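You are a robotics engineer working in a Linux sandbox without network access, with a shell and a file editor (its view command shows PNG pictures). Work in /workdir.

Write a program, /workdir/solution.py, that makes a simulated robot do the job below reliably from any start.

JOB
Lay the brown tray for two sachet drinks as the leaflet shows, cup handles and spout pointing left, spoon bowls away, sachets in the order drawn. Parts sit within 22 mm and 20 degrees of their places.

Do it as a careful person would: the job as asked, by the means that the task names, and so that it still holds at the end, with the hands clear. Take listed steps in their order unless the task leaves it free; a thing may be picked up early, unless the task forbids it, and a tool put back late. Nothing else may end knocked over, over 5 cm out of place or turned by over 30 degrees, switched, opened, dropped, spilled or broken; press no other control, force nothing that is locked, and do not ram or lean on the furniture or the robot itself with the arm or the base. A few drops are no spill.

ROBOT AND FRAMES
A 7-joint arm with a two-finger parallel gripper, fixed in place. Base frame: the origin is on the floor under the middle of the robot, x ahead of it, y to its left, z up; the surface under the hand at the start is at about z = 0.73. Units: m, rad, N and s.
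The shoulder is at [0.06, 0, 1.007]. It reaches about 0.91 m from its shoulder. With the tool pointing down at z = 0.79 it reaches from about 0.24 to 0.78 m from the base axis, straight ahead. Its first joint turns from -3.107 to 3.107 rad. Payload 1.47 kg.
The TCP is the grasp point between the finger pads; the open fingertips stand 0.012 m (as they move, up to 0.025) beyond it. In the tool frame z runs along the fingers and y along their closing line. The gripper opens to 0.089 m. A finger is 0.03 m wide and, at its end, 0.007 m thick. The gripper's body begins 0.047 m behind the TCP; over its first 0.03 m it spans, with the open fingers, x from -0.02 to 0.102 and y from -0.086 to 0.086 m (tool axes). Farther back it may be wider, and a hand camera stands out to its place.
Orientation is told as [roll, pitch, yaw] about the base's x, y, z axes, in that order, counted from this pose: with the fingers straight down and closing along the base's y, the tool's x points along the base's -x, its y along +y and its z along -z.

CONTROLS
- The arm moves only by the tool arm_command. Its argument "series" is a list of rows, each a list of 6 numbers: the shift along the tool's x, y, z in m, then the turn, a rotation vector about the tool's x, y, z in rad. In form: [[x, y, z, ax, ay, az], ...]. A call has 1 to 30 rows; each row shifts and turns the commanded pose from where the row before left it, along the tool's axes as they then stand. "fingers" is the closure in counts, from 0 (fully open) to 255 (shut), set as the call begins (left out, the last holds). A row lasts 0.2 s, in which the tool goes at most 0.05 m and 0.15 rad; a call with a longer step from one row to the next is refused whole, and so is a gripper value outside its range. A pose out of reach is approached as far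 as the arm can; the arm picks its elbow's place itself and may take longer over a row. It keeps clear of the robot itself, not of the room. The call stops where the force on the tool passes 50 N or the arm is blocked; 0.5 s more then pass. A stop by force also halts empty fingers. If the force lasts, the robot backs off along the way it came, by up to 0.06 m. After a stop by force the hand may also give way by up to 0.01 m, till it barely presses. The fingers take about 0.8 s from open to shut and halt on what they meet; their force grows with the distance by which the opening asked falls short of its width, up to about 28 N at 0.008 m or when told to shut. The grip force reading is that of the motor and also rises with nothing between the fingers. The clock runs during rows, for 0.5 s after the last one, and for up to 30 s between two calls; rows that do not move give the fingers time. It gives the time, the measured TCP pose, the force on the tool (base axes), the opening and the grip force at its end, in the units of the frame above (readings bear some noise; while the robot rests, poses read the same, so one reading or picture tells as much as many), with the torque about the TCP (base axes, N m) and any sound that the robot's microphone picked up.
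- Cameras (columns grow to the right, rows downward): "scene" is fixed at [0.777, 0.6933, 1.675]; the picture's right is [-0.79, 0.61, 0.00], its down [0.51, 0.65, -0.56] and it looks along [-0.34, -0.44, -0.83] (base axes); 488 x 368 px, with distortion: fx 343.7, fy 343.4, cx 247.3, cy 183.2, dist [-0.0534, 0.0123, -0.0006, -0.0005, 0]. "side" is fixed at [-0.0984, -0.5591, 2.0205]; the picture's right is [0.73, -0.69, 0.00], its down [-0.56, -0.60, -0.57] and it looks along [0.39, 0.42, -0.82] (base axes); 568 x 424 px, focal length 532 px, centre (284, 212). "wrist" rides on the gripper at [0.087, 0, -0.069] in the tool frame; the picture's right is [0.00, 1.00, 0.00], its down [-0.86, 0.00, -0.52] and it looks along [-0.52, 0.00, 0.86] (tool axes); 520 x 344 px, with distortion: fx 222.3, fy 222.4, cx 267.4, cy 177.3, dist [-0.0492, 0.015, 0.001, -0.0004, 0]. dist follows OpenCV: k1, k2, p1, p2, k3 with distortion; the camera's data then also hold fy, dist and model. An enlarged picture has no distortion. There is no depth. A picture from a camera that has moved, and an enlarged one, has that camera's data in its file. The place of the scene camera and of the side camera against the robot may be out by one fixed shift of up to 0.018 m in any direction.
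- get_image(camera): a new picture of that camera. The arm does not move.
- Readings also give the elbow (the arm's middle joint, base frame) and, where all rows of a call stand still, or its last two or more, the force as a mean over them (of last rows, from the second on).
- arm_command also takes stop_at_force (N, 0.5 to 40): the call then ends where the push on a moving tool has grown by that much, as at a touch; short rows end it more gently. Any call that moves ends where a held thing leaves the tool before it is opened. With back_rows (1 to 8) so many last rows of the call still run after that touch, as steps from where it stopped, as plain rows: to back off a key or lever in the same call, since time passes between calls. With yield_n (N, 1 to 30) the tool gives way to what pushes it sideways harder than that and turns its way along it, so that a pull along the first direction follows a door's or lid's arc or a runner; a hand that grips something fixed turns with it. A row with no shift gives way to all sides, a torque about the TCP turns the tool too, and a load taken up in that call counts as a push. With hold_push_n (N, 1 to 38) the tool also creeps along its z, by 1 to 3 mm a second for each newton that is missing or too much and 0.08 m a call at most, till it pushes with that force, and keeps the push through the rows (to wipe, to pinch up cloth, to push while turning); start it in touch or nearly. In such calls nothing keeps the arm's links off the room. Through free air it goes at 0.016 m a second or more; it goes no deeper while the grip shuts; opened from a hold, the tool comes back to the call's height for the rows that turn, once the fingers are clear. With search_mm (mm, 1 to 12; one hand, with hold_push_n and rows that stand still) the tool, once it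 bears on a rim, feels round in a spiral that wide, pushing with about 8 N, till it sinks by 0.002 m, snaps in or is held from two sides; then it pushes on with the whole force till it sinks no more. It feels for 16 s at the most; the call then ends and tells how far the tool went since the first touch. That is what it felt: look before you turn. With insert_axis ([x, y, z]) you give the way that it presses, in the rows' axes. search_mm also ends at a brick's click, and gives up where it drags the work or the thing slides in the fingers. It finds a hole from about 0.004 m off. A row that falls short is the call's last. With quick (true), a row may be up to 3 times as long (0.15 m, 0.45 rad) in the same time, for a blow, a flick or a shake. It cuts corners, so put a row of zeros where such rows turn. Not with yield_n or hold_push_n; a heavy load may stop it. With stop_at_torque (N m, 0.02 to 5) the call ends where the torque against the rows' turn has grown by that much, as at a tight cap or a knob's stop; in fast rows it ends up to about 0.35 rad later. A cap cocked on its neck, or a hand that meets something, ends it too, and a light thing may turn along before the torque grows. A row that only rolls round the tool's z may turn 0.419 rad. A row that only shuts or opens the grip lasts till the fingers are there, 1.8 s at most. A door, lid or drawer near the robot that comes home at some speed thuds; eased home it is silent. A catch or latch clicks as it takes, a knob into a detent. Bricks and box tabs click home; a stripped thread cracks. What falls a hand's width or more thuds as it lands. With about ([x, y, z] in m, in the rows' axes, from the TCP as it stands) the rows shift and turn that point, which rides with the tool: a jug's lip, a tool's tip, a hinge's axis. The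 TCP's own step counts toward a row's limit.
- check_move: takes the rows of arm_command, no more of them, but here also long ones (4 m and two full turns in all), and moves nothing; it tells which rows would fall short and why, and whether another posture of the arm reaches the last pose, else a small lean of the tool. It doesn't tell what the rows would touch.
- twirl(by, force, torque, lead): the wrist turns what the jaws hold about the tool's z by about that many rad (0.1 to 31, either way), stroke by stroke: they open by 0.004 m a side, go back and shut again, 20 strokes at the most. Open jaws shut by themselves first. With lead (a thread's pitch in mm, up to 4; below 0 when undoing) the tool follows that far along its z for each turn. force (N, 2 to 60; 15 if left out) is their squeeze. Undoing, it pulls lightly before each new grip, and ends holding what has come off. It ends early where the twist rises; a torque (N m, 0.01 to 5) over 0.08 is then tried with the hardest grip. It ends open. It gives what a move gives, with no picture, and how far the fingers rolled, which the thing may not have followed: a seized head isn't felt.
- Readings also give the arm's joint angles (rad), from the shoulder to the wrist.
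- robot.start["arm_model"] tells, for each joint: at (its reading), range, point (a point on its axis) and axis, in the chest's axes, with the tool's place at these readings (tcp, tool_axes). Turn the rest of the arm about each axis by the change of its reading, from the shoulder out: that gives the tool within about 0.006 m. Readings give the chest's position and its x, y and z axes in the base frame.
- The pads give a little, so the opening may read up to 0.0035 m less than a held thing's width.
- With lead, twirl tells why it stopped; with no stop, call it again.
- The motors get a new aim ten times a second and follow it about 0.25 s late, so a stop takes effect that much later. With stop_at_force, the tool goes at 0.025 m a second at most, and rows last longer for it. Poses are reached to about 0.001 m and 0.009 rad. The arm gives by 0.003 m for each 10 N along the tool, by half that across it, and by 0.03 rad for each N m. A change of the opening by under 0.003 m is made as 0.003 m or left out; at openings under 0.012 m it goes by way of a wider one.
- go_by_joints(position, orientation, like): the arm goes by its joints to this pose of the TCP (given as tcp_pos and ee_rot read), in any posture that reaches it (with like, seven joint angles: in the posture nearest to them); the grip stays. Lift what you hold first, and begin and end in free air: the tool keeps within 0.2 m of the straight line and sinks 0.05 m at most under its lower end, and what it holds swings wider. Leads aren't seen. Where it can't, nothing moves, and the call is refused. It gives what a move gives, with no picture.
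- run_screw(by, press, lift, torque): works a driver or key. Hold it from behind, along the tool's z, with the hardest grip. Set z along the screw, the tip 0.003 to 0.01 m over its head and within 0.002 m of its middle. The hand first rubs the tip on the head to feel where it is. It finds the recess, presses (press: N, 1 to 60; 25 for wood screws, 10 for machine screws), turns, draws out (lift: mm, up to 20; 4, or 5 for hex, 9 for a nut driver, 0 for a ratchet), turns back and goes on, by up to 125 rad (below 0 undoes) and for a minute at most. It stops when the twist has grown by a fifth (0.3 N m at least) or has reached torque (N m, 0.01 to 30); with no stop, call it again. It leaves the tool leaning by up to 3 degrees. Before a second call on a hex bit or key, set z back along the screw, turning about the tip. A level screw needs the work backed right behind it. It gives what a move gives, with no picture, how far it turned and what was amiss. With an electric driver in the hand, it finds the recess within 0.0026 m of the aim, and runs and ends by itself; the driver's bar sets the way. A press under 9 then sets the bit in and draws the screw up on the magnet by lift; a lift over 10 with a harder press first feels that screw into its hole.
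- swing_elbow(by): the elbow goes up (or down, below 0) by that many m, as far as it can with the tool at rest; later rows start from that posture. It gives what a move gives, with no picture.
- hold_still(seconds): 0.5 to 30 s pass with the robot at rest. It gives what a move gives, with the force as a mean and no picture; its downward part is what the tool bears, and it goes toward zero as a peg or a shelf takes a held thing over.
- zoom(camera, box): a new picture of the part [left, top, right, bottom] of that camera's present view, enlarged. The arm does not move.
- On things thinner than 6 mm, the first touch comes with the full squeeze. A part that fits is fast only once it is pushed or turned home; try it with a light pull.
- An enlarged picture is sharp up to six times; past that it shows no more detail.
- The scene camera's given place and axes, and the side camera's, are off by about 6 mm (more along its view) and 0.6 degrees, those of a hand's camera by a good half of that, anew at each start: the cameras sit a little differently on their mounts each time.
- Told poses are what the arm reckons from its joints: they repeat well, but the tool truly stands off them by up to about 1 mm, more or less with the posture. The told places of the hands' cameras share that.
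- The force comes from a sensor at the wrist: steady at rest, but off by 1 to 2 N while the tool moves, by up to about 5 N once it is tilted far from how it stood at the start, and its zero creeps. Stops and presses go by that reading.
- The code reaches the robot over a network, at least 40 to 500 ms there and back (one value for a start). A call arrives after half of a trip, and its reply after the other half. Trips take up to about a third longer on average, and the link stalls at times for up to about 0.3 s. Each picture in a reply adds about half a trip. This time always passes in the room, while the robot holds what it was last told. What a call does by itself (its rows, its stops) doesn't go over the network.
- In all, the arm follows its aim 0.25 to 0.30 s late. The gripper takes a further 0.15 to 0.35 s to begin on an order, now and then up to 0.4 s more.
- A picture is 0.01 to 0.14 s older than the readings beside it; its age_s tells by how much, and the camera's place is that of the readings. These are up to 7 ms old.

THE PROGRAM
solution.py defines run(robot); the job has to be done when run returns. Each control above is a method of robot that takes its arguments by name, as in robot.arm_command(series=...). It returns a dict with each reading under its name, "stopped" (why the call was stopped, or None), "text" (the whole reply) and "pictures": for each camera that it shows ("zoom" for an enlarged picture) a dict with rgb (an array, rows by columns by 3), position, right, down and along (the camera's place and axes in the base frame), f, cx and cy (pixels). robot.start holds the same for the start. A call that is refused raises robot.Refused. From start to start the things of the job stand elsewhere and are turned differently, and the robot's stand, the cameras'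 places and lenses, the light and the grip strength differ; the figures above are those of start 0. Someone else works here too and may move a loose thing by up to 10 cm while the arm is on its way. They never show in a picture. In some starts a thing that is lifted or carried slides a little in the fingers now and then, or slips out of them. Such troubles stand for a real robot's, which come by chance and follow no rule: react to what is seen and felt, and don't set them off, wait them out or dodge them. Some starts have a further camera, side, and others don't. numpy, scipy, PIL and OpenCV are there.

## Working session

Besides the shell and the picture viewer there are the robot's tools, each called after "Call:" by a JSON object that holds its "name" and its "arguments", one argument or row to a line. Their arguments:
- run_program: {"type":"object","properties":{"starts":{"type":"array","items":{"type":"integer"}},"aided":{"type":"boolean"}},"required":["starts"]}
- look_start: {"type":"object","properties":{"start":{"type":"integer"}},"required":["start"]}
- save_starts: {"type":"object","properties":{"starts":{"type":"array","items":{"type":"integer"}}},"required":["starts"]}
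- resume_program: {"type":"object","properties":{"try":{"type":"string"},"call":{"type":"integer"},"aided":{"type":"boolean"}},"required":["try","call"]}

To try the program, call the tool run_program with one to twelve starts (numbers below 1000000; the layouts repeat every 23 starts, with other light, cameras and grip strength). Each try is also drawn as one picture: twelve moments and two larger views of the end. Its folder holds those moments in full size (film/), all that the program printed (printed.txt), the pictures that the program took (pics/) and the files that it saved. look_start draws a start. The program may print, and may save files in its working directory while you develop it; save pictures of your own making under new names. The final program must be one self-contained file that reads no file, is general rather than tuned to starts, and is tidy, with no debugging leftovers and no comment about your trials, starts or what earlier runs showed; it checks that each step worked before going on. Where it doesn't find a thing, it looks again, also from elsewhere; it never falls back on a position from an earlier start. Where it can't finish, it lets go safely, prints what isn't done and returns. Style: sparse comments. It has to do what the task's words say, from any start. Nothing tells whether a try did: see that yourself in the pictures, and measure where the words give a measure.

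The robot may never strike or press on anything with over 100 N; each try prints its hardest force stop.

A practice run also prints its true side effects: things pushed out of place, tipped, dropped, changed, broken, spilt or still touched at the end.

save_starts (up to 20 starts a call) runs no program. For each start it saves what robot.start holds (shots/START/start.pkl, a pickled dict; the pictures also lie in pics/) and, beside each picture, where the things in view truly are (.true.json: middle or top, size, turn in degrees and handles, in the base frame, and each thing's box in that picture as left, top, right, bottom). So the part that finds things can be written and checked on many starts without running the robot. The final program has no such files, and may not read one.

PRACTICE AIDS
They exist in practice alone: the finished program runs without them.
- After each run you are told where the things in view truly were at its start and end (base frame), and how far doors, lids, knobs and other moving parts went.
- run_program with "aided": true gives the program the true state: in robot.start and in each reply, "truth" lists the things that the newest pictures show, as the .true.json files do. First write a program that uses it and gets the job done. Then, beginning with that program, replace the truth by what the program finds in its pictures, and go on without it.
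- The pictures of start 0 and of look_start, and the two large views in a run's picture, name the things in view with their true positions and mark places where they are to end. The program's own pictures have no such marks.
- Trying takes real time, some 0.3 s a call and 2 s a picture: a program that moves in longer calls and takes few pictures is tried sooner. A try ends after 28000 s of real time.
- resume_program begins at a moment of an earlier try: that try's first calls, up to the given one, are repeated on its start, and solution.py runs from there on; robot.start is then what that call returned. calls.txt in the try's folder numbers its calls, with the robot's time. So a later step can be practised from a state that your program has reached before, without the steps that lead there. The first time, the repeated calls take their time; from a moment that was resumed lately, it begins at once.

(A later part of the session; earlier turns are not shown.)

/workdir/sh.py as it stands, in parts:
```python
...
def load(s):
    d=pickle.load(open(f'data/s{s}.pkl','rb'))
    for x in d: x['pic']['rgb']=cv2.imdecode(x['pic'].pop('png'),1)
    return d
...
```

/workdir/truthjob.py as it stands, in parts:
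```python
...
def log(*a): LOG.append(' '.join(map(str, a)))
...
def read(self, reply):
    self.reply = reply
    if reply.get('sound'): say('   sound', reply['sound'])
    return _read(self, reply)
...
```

```bash
cd /workdir; cat truthjob.py; cat vt.py; cat geo.py; cat ev_close.py; cat truthlib.py; cat mk_truth.sh; ls runs | tail -20
```

```text
import pickle
np.set_printoptions(precision=1, suppress=True, linewidth=170)
LOG = []
def log(*a): LOG.append(' '.join(map(str, a)))
def say(*a): log(*a); print(*a)
class TruthJob(Job):
    tag = ''; shots = []; held = None; cur = ''
    def view(self, reply):
        pic = dict(reply['pictures']['zoom']); pic['png'] = cv2.imencode('.png', pic.pop('rgb'))[1]
        self.shots.append(dict(tag=self.tag, step=self.cur, pic=pic, truth=reply['truth'], p=self.arm.p, R=self.arm.R, width=self.arm.width))
        return reply
    def parse(self, o): return [x for x in (from_truth(t) for t in o['truth'] if 'centre' in t) if x and abs(x.p[1]) < 0.75]
    def survey(self):
        self.tag = 'survey'
        for y in (0.0, 0.28, 0.56, -0.28, -0.56):
            for x in self.parse(self.look(np.array([0.54, y, TABLE]), 0.3, 0.58, sides=[PI / 2, -PI / 2])):
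                if not any(t.kind is x.kind and norm(t.p - x.p) < 0.01 for t in self.things): self.things.append(x)
        self.tray = self.all(TRAY)[0]; self.sachets = {s.flavour: s for s in self.all(SACHET)}; self.order = ['orange', 'lemon', 'berry']
        m = np.mean([t.p for t in self.all(SACHET)], 0); self.things.append(Thing(HOLDER, np.r_[m[:2], TABLE], rz(PI / 2)))
        guess = Thing(LEAFLET, self.tray.world([0.18, 0, 0]), np.eye(3)); self.things.append(guess)
        self.tag = 'calib'; lid = self.all(BOWL_LID)[0].p + 0.0073 * UP; out = azimuth(lid)
        for side, d, slant, to in ((0, .25, 0, 0), (2.1, .25, 0, 0), (-2.1, .25, 0, 0), (0, .45, 0, 0), (0, .28, .6, PI / 2), (0, .28, .6, -PI / 2)):
            try: self.look(lid, 0.05, d, slant, out + to, [out + side])
            except Trouble as e: say('calib', side, d, slant, to, e)
        self.tag = 'flavour'; self.update(self.look(m + 0.06 * UP, 0.07, 0.25, 0.5, 0.0))
        self.tag = 'leaflet'; self.update(self.look(guess.world([0.06, 0, 0.12]), 0.17, 0.42, slant=0.75, towards=0.0))
        self.tag = 'spoon'; self.update(self.look(self.all(SPOON)[0].p, 0.1))
        if not self.all(BEAKER): say('no beaker'); sp = max(self.all(SPOON), key=lambda t: t.R[2, 2]); self.things.append(Thing(BEAKER, np.r_[(sp.p - 0.057 * sp.R[:, 0] - 0.017 * heading(sp.yaw))[:2], TABLE], np.eye(3)))
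    def update(self, o):
        seen = self.parse(o); moved = []
        for x in seen:
            same = [t for t in self.things if t.kind is x.kind and getattr(t, 'flavour', 0) == getattr(x, 'flavour', 0)]
            if not same:
                if x.kind in (LEAFLET, BEAKER): self.things.append(x)
                continue
            t = min(same, key=lambda t: norm(t.p - x.p))
            if any(y is not x and y.kind is x.kind and getattr(y, 'flavour', 0) == getattr(x, 'flavour', 0) and norm(t.p - y.p) < norm(t.p - x.p) for y in seen): continue
            d = norm(t.p - x.p)
            if d > 0.004: (say if d > 0.012 and x.kind is not LEAFLET else log)('   MOVED', self.tag, x.kind.name, (x.p - t.p) * 1000, 'yaw %.0f' % np.degrees(wrap(x.yaw - t.yaw)), 'tilt', x.tilt); moved.append(t)
            t.p, t.R, t.tilt = x.p, x.R, x.tilt
        self.last = o
        return moved
    def locate(self, part):
        self.tag = 'locate'; P = part.p + part.kind.top * UP - (0.04 * part.R[:, 0] if part.kind is SPOON else 0)
        self.update(self.look(P, 0.11))
        if part.kind is SPOON:
            self.tag = 'second'
            try: self.update(self.look(P, 0.11, slant=0.6, towards=azimuth(P) + 0.5))
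            except Trouble as e: say('second', e)
    def confirm(self, part):
        self.tag = 'confirm'
        if part in self.update(self.snap(part.p + part.kind.top * UP * 0.7, 0.08)): raise Trouble('moved')
    def inhand(self):
        self.tag = 'inhand'; o = self.snap(self.arm.p, 0.15); part = self.part
        for x in self.parse(o):
            if x.kind is part.kind and getattr(x, 'flavour', 0) == getattr(part, 'flavour', 0) and norm(x.p - self.arm.p) < 0.1 and x.p[2] > 0.742:
                g = self.plan.grip; R = self.arm.R @ g.R.T
                log('    in hand', (x.p - (self.arm.p - R @ g.p)) * 1e3, 'yaw %.0f' % np.degrees(wrap(x.yaw - azimuth(R[:, 0]))), 'tilt', x.tilt)
    def note(self, what, step=None, plan=None):
        a = self.arm; o = a.reply
        if what == 'plan': self.part, self.plan, self.cur = step.part, plan, step.name; log(step.name, 'tilt %.0f open %.0f cost %.1f skew %s h %.2f' % (np.degrees(np.arccos(min(1, -plan.R[2, 2]))), plan.grip.opening * 1e3, plan.grip.cost, plan.grip.skew, plan.carry[0][0, 2]))
        elif what == 'end':
            g = self.goal(step); ok = self.sits(step)
            (log if ok else say)('   end', step.name, (step.part.p - g.p) * 1e3, 'yaw %.0f' % np.degrees(wrap(step.part.yaw - g.yaw)), 'tilt', step.part.tilt, ok)
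        else: (say if what in ('lost', 'touched') or what.startswith('down F') else log)('   ', what, self.cur, 'w %.1f' % (a.width * 1e3), 'from grip', (a.p - self.plan.approach[-1]) * 1e3 if what in ('lost', 'touched') else '', (o['stopped'] or '')[:50])
_read = Arm.read
def read(self, reply):
    self.reply = reply
    if reply.get('sound'): say('   sound', reply['sound'])
    return _read(self, reply)
Arm.read = read
def run(robot):
    j = TruthJob(robot)
    try: j.run()
    finally:
        open('log.txt', 'w').write('\n'.join(LOG)); pickle.dump(j.shots, open('shots.pkl', 'wb'))
import sys,os,time,glob
from sh import *
for f in ('a_base','b_shapes','c_looks','c_kinds','e_eyes'): exec(open(f'src/{f}.py').read())
exec(open('truthlib.py').read())
np.set_printoptions(precision=2,suppress=True,linewidth=190)
ALL=[100,101,103,104,106,108,109,110,113]
def truths(x): return [t for t in (from_truth(t) for t in x['truth'] if 'centre' in t) if t and abs(t.p[1])<0.75]
def tablecol(e,d):
    g=np.array([[x,y,TABLE] for x in np.arange(0.3,0.8,0.01) for y in np.arange(-0.5,0.5,0.01) if abs(y)>0.25])
    e.table=np.zeros(3,np.float32)
    e.table=np.nanmedian(np.vstack([e.sample(View(x['pic']),g[None])[0] for x in d[:5]]),axis=0)
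CAL=pickle.load(open('data/cal.pkl','rb'))
def eyes(s):
    e=Eyes(); e.mount,e.table=CAL[s]; return e
def ontray(t,ts):
    tr=[x for x in ts if x.kind is TRAY]
    return bool(tr) and (np.abs(tr[0].local(t.p))[:2]<[0.145,0.225]).all()
def rect(e,x,P):
    v=View(x['pic']); p,R=e.camera(v); q=(P-p)@R; uv=(q[...,:2]/q[...,2:]*v.f+v.centre).astype(np.float32)
    return cv2.remap(x['pic']['rgb'],uv,None,cv2.INTER_CUBIC)
def loadg(s):
    d=pickle.load(open(f'data/g{s}.pkl','rb')); return d['shots']
def spins(n,span=2*PI): return turn(np.outer(np.arange(n)*span/n,UP))
def alltruth(d):
    out=[]
    for x in d[:14]:
        for t in truths(x):
            if not any(t.kind is u.kind and norm(t.p-u.p)<0.01 for u in out): out.append(t)
    m=np.mean([t.p for t in out if 'sachet' in t.kind.name],0); out.append(Thing(HOLDER,np.r_[m[:2],TABLE],rz(PI/2)))
    return out
exec(open('src/a_base.py').read())
import pickle,glob
np.set_printoptions(precision=2,suppress=True,linewidth=170)
class V:
    def __init__(s,c):
        s.c=c; s.p0=np.array(c['position']); s.R0=np.column_stack([c['right'],c['down'],c['along']])
        x=np.log(cv2.GaussianBlur(c['rgb'].astype(np.float32),(0,0),0.8)+6); s.F=np.stack([x[...,1],x[...,2]-x[...,1],x[...,0]-x[...,1]],-1)
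        s.fix=np.zeros(6)
    def proj(s,P,fix=None):
        fix=s.fix if fix is None else fix
        v=((P-s.p0)@s.R0-fix[:3])@turn(fix[3:]); return v[...,:2]/v[...,2:]*s.c['f']+[s.c['cx'],s.c['cy']]
    def samp(s,uv,W): return map_coordinates(s.F@np.float32(W),[uv[...,1],uv[...,0]],order=1,mode='nearest')
    def edges(s,P,N,W,rng):
        a=s.proj(P); T=np.cross(UP,N); t=unit(s.proj(P+1e-3*T)-a); n=np.c_[t[:,1],-t[:,0]]; sc=((s.proj(P+1e-3*N)-a)*n).sum(1); n*=np.sign(sc)[:,None]
        k=np.arange(-rng*np.abs(sc).mean(),rng*np.abs(sc).mean(),0.5); pr=s.samp(a[:,None]+k[:,None]*n[:,None],W)
        g=pr[:,:-2]-pr[:,2:]; i=np.clip(g.argmax(1),1,g.shape[1]-2); r=np.arange(len(i)); y0,y1,y2=g[r,i-1],g[r,i],g[r,i+1]
        d=k[i+1]+0.25*(y0-y2)/np.minimum(y0-2*y1+y2,-1e-6); return a+d[:,None]*n,n/np.abs(sc)[:,None]
    def rect(s,c,yaw,z,half,res=0.00025):
        g=np.arange(-half,half,res); u,v=np.meshgrid(g,-g); P=np.stack([u,v,0*u],-1)@rz(yaw).T+[c[0],c[1],z]
        uv=s.proj(P).astype(np.float32); return cv2.remap(s.c['rgb'],uv[...,0],uv[...,1],cv2.INTER_CUBIC)
def calib(d,free=False,R0=0.0291,Z0=0.7373):
    t=[t for t in d['things'] if t['name']=='sugar lid'][0]; vs=[V(s['pic']) for s in d['shots'] if s['tag']=='calib']
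    N=heading(around(72)); x=np.r_[np.zeros(6),t['centre'][:2],Z0,R0]
    for rng in (9,4,2):
        P=lambda x:np.r_[x[6:8],x[8] if free else Z0]+(x[9] if free else R0)*N
        for v in vs: v.fix=x[:6]
        E=[v.edges(P(x),N,[0,1,-1],rng) for v in vs]
        f=lambda x:np.concatenate([((v.proj(P(x),x[:6])-e)*n).sum(1) for v,(e,n) in zip(vs,E)]+[x[3:6]/0.004])
        r=least_squares(f,x,loss='cauchy',f_scale=0.3,x_scale=1e-3); x=r.x
    return x,t,np.median(np.abs(r.fun))
if __name__=='__main__':
  for f in sorted(glob.glob('data/g*.pkl')):
    d=pickle.load(open(f,'rb')); x,t,res=calib(d,True)
    print(f,'dp',x[:3]*1e3,'dr',np.degrees(x[3:6]),'xy err',(x[6:8]-t['centre'][:2])*1e3,'z,r',x[8:]*1e3,'res %.2f'%res)
exec(open('vt.py').read())
import warnings; warnings.simplefilter('ignore')
NAME={'saucer':SAUCER,'cup':CUP,'pot':POT,'lid':None,'bowl':BOWL,'rack':RACK,'spoon':SPOON}
def kindof(step):
    if step=='pot lid': return POT_LID
    if step=='sugar lid': return BOWL_LID
    if 'sachet' in step: return SACHETS[step.split()[0]]
    return NAME[step.split()[-1]]
res={}
def add(k,*v): res.setdefault(k,[]).append(v)
for s in map(int,sys.argv[1:]):
    d=load(s); e=eyes(s)
    for i,x in enumerate(d):
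        v=View(x['pic']); ts=truths(x)
        if x['tag']=='flavour':
            for t in ts:
                if t.kind in SACHETS.values():
                    f=e.search([v],t.kind,*grid(t.p+[0.013,0.007,0],0.07,0.003,turn(np.outer(np.arange(-0.3,0.31,0.1)+PI/2,UP))),count=4)
                    bad=[g.score for g in f if norm(g.p-t.p)>0.01]
                    add((t.kind.name,'holder'),f[0].score,max(bad+[0]),*(t.local(f[0].p)[:2]*1e3),np.degrees(wrap(f[0].yaw-t.yaw,PI)))
        if x['tag']=='confirm':
            k=kindof(x['step']); tt=[t for t in ts if t.kind is k]
            if not tt: continue
            t=min(tt,key=lambda t:norm(t.p-x['p']))
            if norm(t.p-x['p'])>0.09: continue
            f=e.refine([v],t,gaps=(0.002,)); bad=[]
            for a in around(8):
                g=e.refine([v],Thing(k,t.p+0.02*heading(a),t.R),gaps=(0.002,))
                if norm(g.p-t.p-0.02*heading(a))<0.006: bad.append(g.score)
            add((k.name[-6:] if 'sachet' in k.name else k.name,'confirm'),f.score,max(bad+[0]),*((f.p-t.p)[:2]*1e3),0 if k.turns==ROUND else np.degrees(wrap(f.yaw-t.yaw,PI)))
        if x['tag']=='locate':
            P=v.p+v.R@unit(np.r_[(np.array([260,173])-v.centre)/v.f,1])*0.3; ts=[t for t in ts if t.kind.grips and t.kind not in SACHETS.values() and not(t.kind is SPOON and t.p[2]>0.8)]
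            t=min(ts,key=lambda t:norm(t.p+t.kind.top*UP-(0.04*t.R[:,0] if t.kind is SPOON else 0)-P)); k=t.kind
            if norm(t.p+k.top*UP-(0.04*t.R[:,0] if k is SPOON else 0)-P)>0.03: continue
            ax=spins(12,PI) if k.turns==2 else spins(60)@turn(-0.055*Y) if k is SPOON else spins(1)
            f=e.search([v],k,*grid(t.p+[0.013,0.007,0],0.1,0.004,ax),count=3,gap=0.0035)
            bad=[g.score for g in f if not any(norm(g.p-u.p)<0.01 for u in ts if u.kind is k)]; f=[g for g in f if norm(g.p-t.p)<0.01] or [Thing(k,t.p,t.R,-1)]
            add((k.name,'tray' if ontray(t,truths(x)) else 'table'),f[0].score,max(bad+[0]),*((f[0].p-t.p)[:2]*1e3),0 if k.turns==ROUND else np.degrees(wrap(f[0].yaw-t.yaw,2*PI/k.turns)))
for k in sorted(res):
    a=np.array(res[k]); print('%-14s %-7s n%2d'%(*k,len(a)),'score %.2f %.2f %.2f bad %.2f'%(a[:,0].min(),np.median(a[:,0]),a[:,0].max(),a[:,1].max()),'mean',a[:,2:].mean(0),'sd',a[:,2:].std(0),'max',np.abs(a[:,2:]).max(0))
def from_truth(t):
    x=_ft(t)
    if x: x.tilt=t.get('tilt')
    return x
def _ft(t):
    n=t['name']; c=np.array(t['centre'],float); yaw=np.radians(t.get('yaw',0)); 
    if 'foot_top_z' not in t: return None
    foot=np.r_[c[:2],t['foot_top_z'][0]]
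    if n=='spoon':
        e=np.radians(t['tilt']); 
        if t['tilt']<15: e=0.03
        d=heading(yaw); sg=1 if t['tilt']<90 else -1; el=e if sg>0 else PI-e
        ax=d*np.cos(el)+UP*np.sin(el); nn=sg*(-d*np.sin(el)+UP*np.cos(el))
        return Thing(SPOON,c+0.057*ax+0.002*nn,np.column_stack([ax,np.cross(nn,ax),nn]))
    if n=='serving tray': return Thing(TRAY,foot,rz(yaw+PI/2))
    if n=='leaflet': return Thing(LEAFLET,foot-0.0965*heading(yaw+PI/2),rz(yaw+PI/2))
    if n=='cup': return Thing(CUP,foot-0.0135*heading(yaw),rz(yaw))
    if n=='hot water pot': return Thing(POT,foot-0.0027*heading(yaw),rz(yaw+PI))
    if n.endswith(' sachet') and n.split()[0] in SACHETS:
        s=Thing(SACHETS[n.split()[0]],foot,rz(yaw)); s.flavour=n.split()[0]; return s
    k={'saucer':SAUCER,'sachet rack':RACK,'pot lid':POT_LID,'sugar lid':BOWL_LID,'sugar bowl':BOWL,'spoon pot':BEAKER}.get(n)
    return Thing(k,foot,rz(yaw)) if k else None
cat src/a_base.py src/b_shapes.py src/c_kinds.py src/d_arm.py src/f_plan.py src/g_job.py truthlib.py truthjob.py > solution.py
013_start31
013_start35
013_start37
013_start40
013_start44
014_start0
015_start15
016_start13
016_start15
016_start5
017_start100
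017_start101
017_start102
017_start103
017_start104
017_start106
017_start108
017_start109
017_start110
017_start113
```

```bash
cd /workdir; cat gather.py | head -150; python3 -c "
import pickle
s=pickle.load(open('shots/0/start.pkl','rb'))
print(s.keys()); print(s['arm_model'])
for k,v in s['pictures'].items(): print(k, {a:(b if a!='rgb' else b.shape) for a,b in v.items()})
"; ls shots
```

```text
import pickle
def run(robot):
    a = A(robot); T = robot.start['truth']
    w = robot.start['pictures']['wrist']
    C = a.R.T @ np.column_stack([w['right'], w['down'], w['along']]); c = a.R.T @ (w['position'] - a.p)
    out = []
    def look(P, radius, dist, tag, spins=None, slants=(0, 0.15, 0.3, 0.45, 0.6, 0.75), az=None):
        P = np.array(P, float); az = azimuth(P - a.k.shoulder) if az is None else az
        ray = C @ unit(np.array([0, -0.35, 1.0])); lean = np.arccos(ray[2])
        ps, Rs, cost = [], [], []
        for sl in slants:
            for sp in (around(12) if spins is None else spins):
                R = turn(-sl * heading(az + PI / 2)) @ tool(sp, lean, sp)
                ps.append(P - R @ (ray * dist + c)); Rs.append(R); cost.append(sl * 10)
        ps, Rs = np.array(ps), np.array(Rs); q, ok = a.k.inverse(ps, Rs)
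        cost = np.array(cost) + 0.3 * np.abs(q - a.q).max(1) + 0.2 * np.abs(q[:, 6]) + 100 * ~ok + 5 * np.maximum(0, -0.5 - q[:, 1])
        i = cost.argmin()
        if cost[i] > 100: print('no view', tag); return
        a.upd(robot.go_by_joints(position=list(ps[i]), orientation=list(rpy(Rs[i])), like=list(q[i])))
        u, v = w['cx'], w['cy'] - 0.35 * w['f']; h = min(radius / dist * w['f'] * 1.12, v)
        o = robot.zoom(camera='wrist', box=[int(u - 1.5 * h), int(v - h), int(u + 1.5 * h), int(v + h)])
        out.append(dict(tag=tag, pic=o['pictures']['zoom'], truth=o['truth'], target=P, p=a.p, R=a.R, q=a.q))
        return o
    known = {}
    for y in (0.0, 0.28, 0.56, -0.28, -0.56):
        o = look([0.54, y, TABLE], 0.3, 0.58, 'survey', spins=[PI / 2, -PI / 2])
        for t in o['truth']:
            if 'centre' in t: known[(t['name'], tuple(t['centre']))] = t
    things = sorted([t for t in known.values() if 'foot_top_z' in t], key=lambda t: t['centre'][1])
    done = set()
    tray = [t for t in things if t['name'] == 'serving tray'][0]['centre']
    look([tray[0] + 0.29, tray[1], 0.87], 0.15, 0.42, 'leaflet', spins=[PI, 0, 2.6, -2.6], slants=(0.9, 0.75, 0.6, 0.45), az=0)
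    for t in things:
        n = t['name']; P = np.array(t['centre']); P[2] = t['foot_top_z'][1]
        if n in ('leaflet', 'serving tray', 'orange sachet', 'lemon sachet', 'spoon pot') or (n == 'spoon' and n in done) or abs(P[1]) > 0.7: continue
        done.add(n)
        if n == 'sugar lid':
            az = azimuth(P - a.k.shoulder)
            for sp, sl, d in ((0, 0, 0.25), (2.1, 0, 0.25), (-2.1, 0, 0.25), (0, 0, 0.45)):
                look(P, 0.05, d, 'calib', spins=[az + sp], slants=(sl, 0.15, 0.3))
            for s in (1, -1): look(P, 0.05, 0.28, 'calib', spins=[az], slants=(0.6, 0.45, 0.3), az=az + s * PI / 2)
        else:
            look(P, 0.1, 0.32, n)
            if n == 'spoon': look(P, 0.1, 0.32, n, slants=(0.45, 0.3, 0.6), az=azimuth(P - a.k.shoulder) + 0.8)
    pickle.dump(dict(shots=out, things=things), open('gather.pkl', 'wb'))
dict_keys(['stopped', 'text', 't', 'tcp_pos', 'ee_rot', 'wrist_force', 'wrist_torque', 'width', 'gripper_force', 'joint angles', 'elbow', 'chest position', 'chest axes', 'pictures', 'arm_model'])
{'at': [1.65998, -0.51871, -1.04929, 2.00381, -0.44872, 1.43274, -2.40018], 'range': [[-3.05433, 3.05433], [-2.02458, 2.05949], [-3.05433, 3.05433], [-0.05236, 3.15905], [-3.05433, 3.05433], [-1.65806, 3.10669], [-3.05433, 3.05433]], 'point': [[0.06, 0.0, 0.0], [0.06, 0.0, 0.0], [0.0729, -0.1447, 0.2545], [0.1163, -0.118, 0.2674], [0.3964, 0.0927, 0.2885], [0.3964, 0.0927, 0.2885], [0.4522, 0.1439, 0.1913]], 'axis': [[0.0, 0.0, 1.0], [-0.996, -0.089, 0.0], [0.0441, -0.4938, 0.8685], [-0.5632, 0.7057, 0.4299], [0.7305, 0.6684, -0.1402], [-0.675, 0.7378, 0.0003], [-0.0021, -0.0015, -1.0]], 'slides': [False, False, False, False, False, False, False], 'tcp': [0.4519, 0.1436, 0.0415], 'tool_axes': [[-1.0, 0.0005, 0.0021], [0.0005, 1.0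, -0.0015], [-0.0021, -0.0015, -1.0]]}
scene {'position': array([0.777 , 0.6933, 1.675 ]), 'right': array([-0.7896,  0.6136,  0.    ]), 'down': array([ 0.5085,  0.6543, -0.5598]), 'along': array([-0.3435, -0.442 , -0.8286]), 'f': 343.7, 'cx': 247.3, 'cy': 183.2, 'fy': 343.4, 'dist': array([-0.0534,  0.0123, -0.0006, -0.0005,  0.    ]), 'model': 'radial', 'age_s': 0.095, 'rgb': (368, 488, 3)}
wrist {'position': array([0.3656, 0.1445, 1.1183]), 'right': array([ 3.0e-04,  1.0e+00, -1.9e-03]), 'down': array([8.574e-01, 7.000e-04, 5.146e-01]), 'along': array([ 0.5146, -0.0018, -0.8574]), 'f': 222.3, 'cx': 267.4, 'cy': 177.3, 'fy': 222.4, 'dist': array([-0.0492,  0.015 ,  0.001 , -0.0004,  0.    ]), 'model': 'radial', 'age_s': 0.039, 'rgb': (344, 520, 3)}
side {'position': array([-0.0984, -0.5591,  2.0205]), 'right': array([ 0.7262, -0.6874,  0.    ]), 'down': array([-0.5637, -0.5955, -0.5723]), 'along': array([ 0.3934,  0.4156, -0.82  ]), 'f': 531.5, 'cx': 284.0, 'cy': 212.0, 'age_s': 0.103, 'rgb': (424, 568, 3)}
0
1
10
11
12
13
14
15
16
17
18
19
2
20
21
22
3
4
5
6
7
8
9
```

View /workdir/start0/pics/000_scene.png

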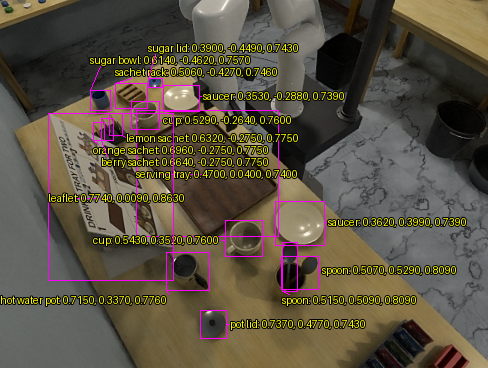

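```bash
cd /workdir; cat sh.py; python3 - <<'E'
import glob,re,collections
import numpy as np
D=collections.defaultdict(list)
for f in sorted(glob.glob('runs/017*/log.txt')):
    for l in open(f):
        m=re.match(r'\s+(set|down) (True|False) \[(.*?)\] (.*?) w ([\d.]+)',l)
        if m: D[(m[1],m[4].split()[-1] if 'lid' not in m[4] else m[4])].append((m[2]=='True',*map(float,m[3].split()),float(m[5])))
        m=re.match(r'\s+shut (.*?) w ([\d.]+)',l)
        if m: D[('shut',m[1].split()[-1] if 'lid' not in m[1] else m[1])].append((float(m[2]),))
np.set_printoptions(precision=1,suppress=True)
for k in sorted(D):
    a=np.array(D[k]); print(k,len(a),'min',a.min(0),'med',np.median(a,0),'max',a.max(0))
E
```

```text
import pickle,sys,cv2,numpy as np
def load(s):
    d=pickle.load(open(f'data/s{s}.pkl','rb'))
    for x in d: x['pic']['rgb']=cv2.imdecode(x['pic'].pop('png'),1)
    return d
def sheet(ims,cols,name,w=390,labels=None):
    ims=[cv2.resize(i,(w,int(w*2/3)),interpolation=cv2.INTER_AREA if w<520 else cv2.INTER_CUBIC) for i in ims]
    if labels:
        for i,l in zip(ims,labels): cv2.putText(i,l,(3,14),0,0.45,(255,0,0),1)
    while len(ims)%cols: ims.append(ims[0]*0)
    cv2.imwrite(name,np.vstack([np.hstack(ims[i:i+cols]) for i in range(0,len(ims),cols)])[...,::-1])
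('down', 'bowl') 8 min [ 1.  -1.  -1.5 11.7 56.3] med [ 1.  -0.2 -0.3 12.1 57.4] max [ 1.   0.4  0.8 12.7 58. ]
('down', 'cup') 18 min [ 1.  -0.4 -1.  11.2  7.9] med [ 1.   0.1 -0.1 11.9  8.1] max [ 1.   1.   0.5 12.8  8.5]
('down', 'pot') 9 min [ 1.  -0.8 -0.7 10.8 69.7] med [ 1.  -0.1  0.1 12.1 70.1] max [ 1.   1.1  1.3 13.4 70.5]
('down', 'pot lid') 9 min [ 1.  -0.6 -0.2 11.2 14.7] med [ 1.  -0.2  0.2 11.6 14.8] max [ 1.   0.5  0.8 12.8 14.9]
('down', 'rack') 9 min [ 1.  -0.7 -1.7 11.5 52.9] med [ 1.   0.  -0.4 12.4 74. ] max [ 1.   1.1  0.8 12.6 74.1]
('down', 'sachet') 27 min [ 1.  -1.1 -0.3 10.9  5.6] med [ 1.  -0.1  0.2 11.6  6.4] max [ 1.   0.7  1.6 13.   6.8]
('down', 'saucer') 18 min [ 1.  -0.4 -1.4 60.8  3.3] med [ 1.   0.2  0.1 62.   4.3] max [ 1.   0.7  0.9 62.8  4.8]
('down', 'spoon') 18 min [ 1.  -2.5 -0.8  9.9 37.5] med [ 1.   0.1  0.2 11.8 38.1] max [ 1.   2.1  1.1 14.1 38.1]
('down', 'sugar lid') 8 min [ 1.  -0.7 -0.5 11.7 14.7] med [ 1.  -0.2  0.3 12.1 14.8] max [ 1.   1.1  0.9 12.5 14.9]
('set', 'bowl') 8 min [ 0.  -0.5 -0.7 -0.1 56.3] med [ 1.   0.  -0.2  0.1 57.4] max [ 1.   0.4  0.6  5.5 58. ]
('set', 'cup') 18 min [ 1.   0.6 -1.6  2.9  7.9] med [ 1.   1.1 -0.3  3.5  8.4] max [1.  2.1 0.9 3.8 8.5]
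('set', 'pot') 9 min [ 1.  -0.5 -0.6 -0.4 69.7] med [ 1.   0.4  0.   0.6 70.1] max [ 1.   0.9  0.9  1.2 70.5]
('set', 'pot lid') 9 min [ 0.  -0.7 -0.1 -0.4 14.7] med [ 1.   0.3  0.2  0.3 14.8] max [ 1.   0.7  0.4  3.4 14.9]
('set', 'rack') 9 min [ 1.  -0.5 -0.4 -0.4 52.9] med [ 1.  -0.2  0.2  0.4 74. ] max [ 1.   0.4  0.8  0.8 74.1]
('set', 'sachet') 27 min [ 0.  -0.8 -0.6 -0.1  5.6] med [1.  0.  0.1 0.6 6.4] max [1.  1.2 0.9 9.8 6.8]
('set', 'saucer') 18 min [ 1.  -0.6 -1.1  0.4  4.1] med [1.  0.2 0.1 1.5 7. ] max [1.  2.8 1.6 3.4 7.8]
('set', 'spoon') 18 min [ 1.  -0.6 -1.  -0.4 37.5] med [ 1.   0.1  0.1  0.2 38. ] max [ 1.   0.8  0.7  0.8 38.1]
('set', 'sugar lid') 8 min [ 1.  -0.6 -0.4 -0.4 14.7] med [ 1.   0.4 -0.2  0.5 14.8] max [ 1.   0.8  0.8  0.6 14.9]
('shut', 'bowl') 8 min [56.3] med [57.5] max [58.]
('shut', 'cup') 18 min [8.1] med [8.5] max [8.5]
('shut', 'pot') 9 min [69.7] med [70.1] max [70.5]
('shut', 'pot lid') 11 min [14.7] med [14.8] max [14.9]
('shut', 'rack') 9 min [52.9] med [74.] max [74.1]
('shut', 'sachet') 27 min [6.3] med [6.4] max [6.8]
('shut', 'saucer') 18 min [6.3] med [7.8] max [8.9]
('shut', 'spoon') 18 min [37.5] med [38.1] max [38.1]
('shut', 'sugar lid') 9 min [14.7] med [14.8] max [14.9]
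```

```bash
cd /workdir; python3 - <<'E'
exec(open('vt.py').read())
ims=[]
for s in (100,104):
    d=load(s); ims+= [x['pic']['rgb'] for x in d if x['tag'] in('leaflet',)]
    ims+= [x['pic']['rgb'] for x in d if x['tag'] in('flavour',)]
print([i.shape for i in ims])
h=min(i.shape[0] for i in ims); w=min(i.shape[1] for i in ims)
im=np.vstack([np.hstack([i[:h,:w] for i in ims[:2]]),np.hstack([i[:h,:w] for i in ims[2:]])])
cv2.imwrite('pics/m1.png',im[...,::-1])
E
```

```text
[(347, 520, 3), (347, 520, 3), (347, 520, 3), (347, 520, 3)]
```

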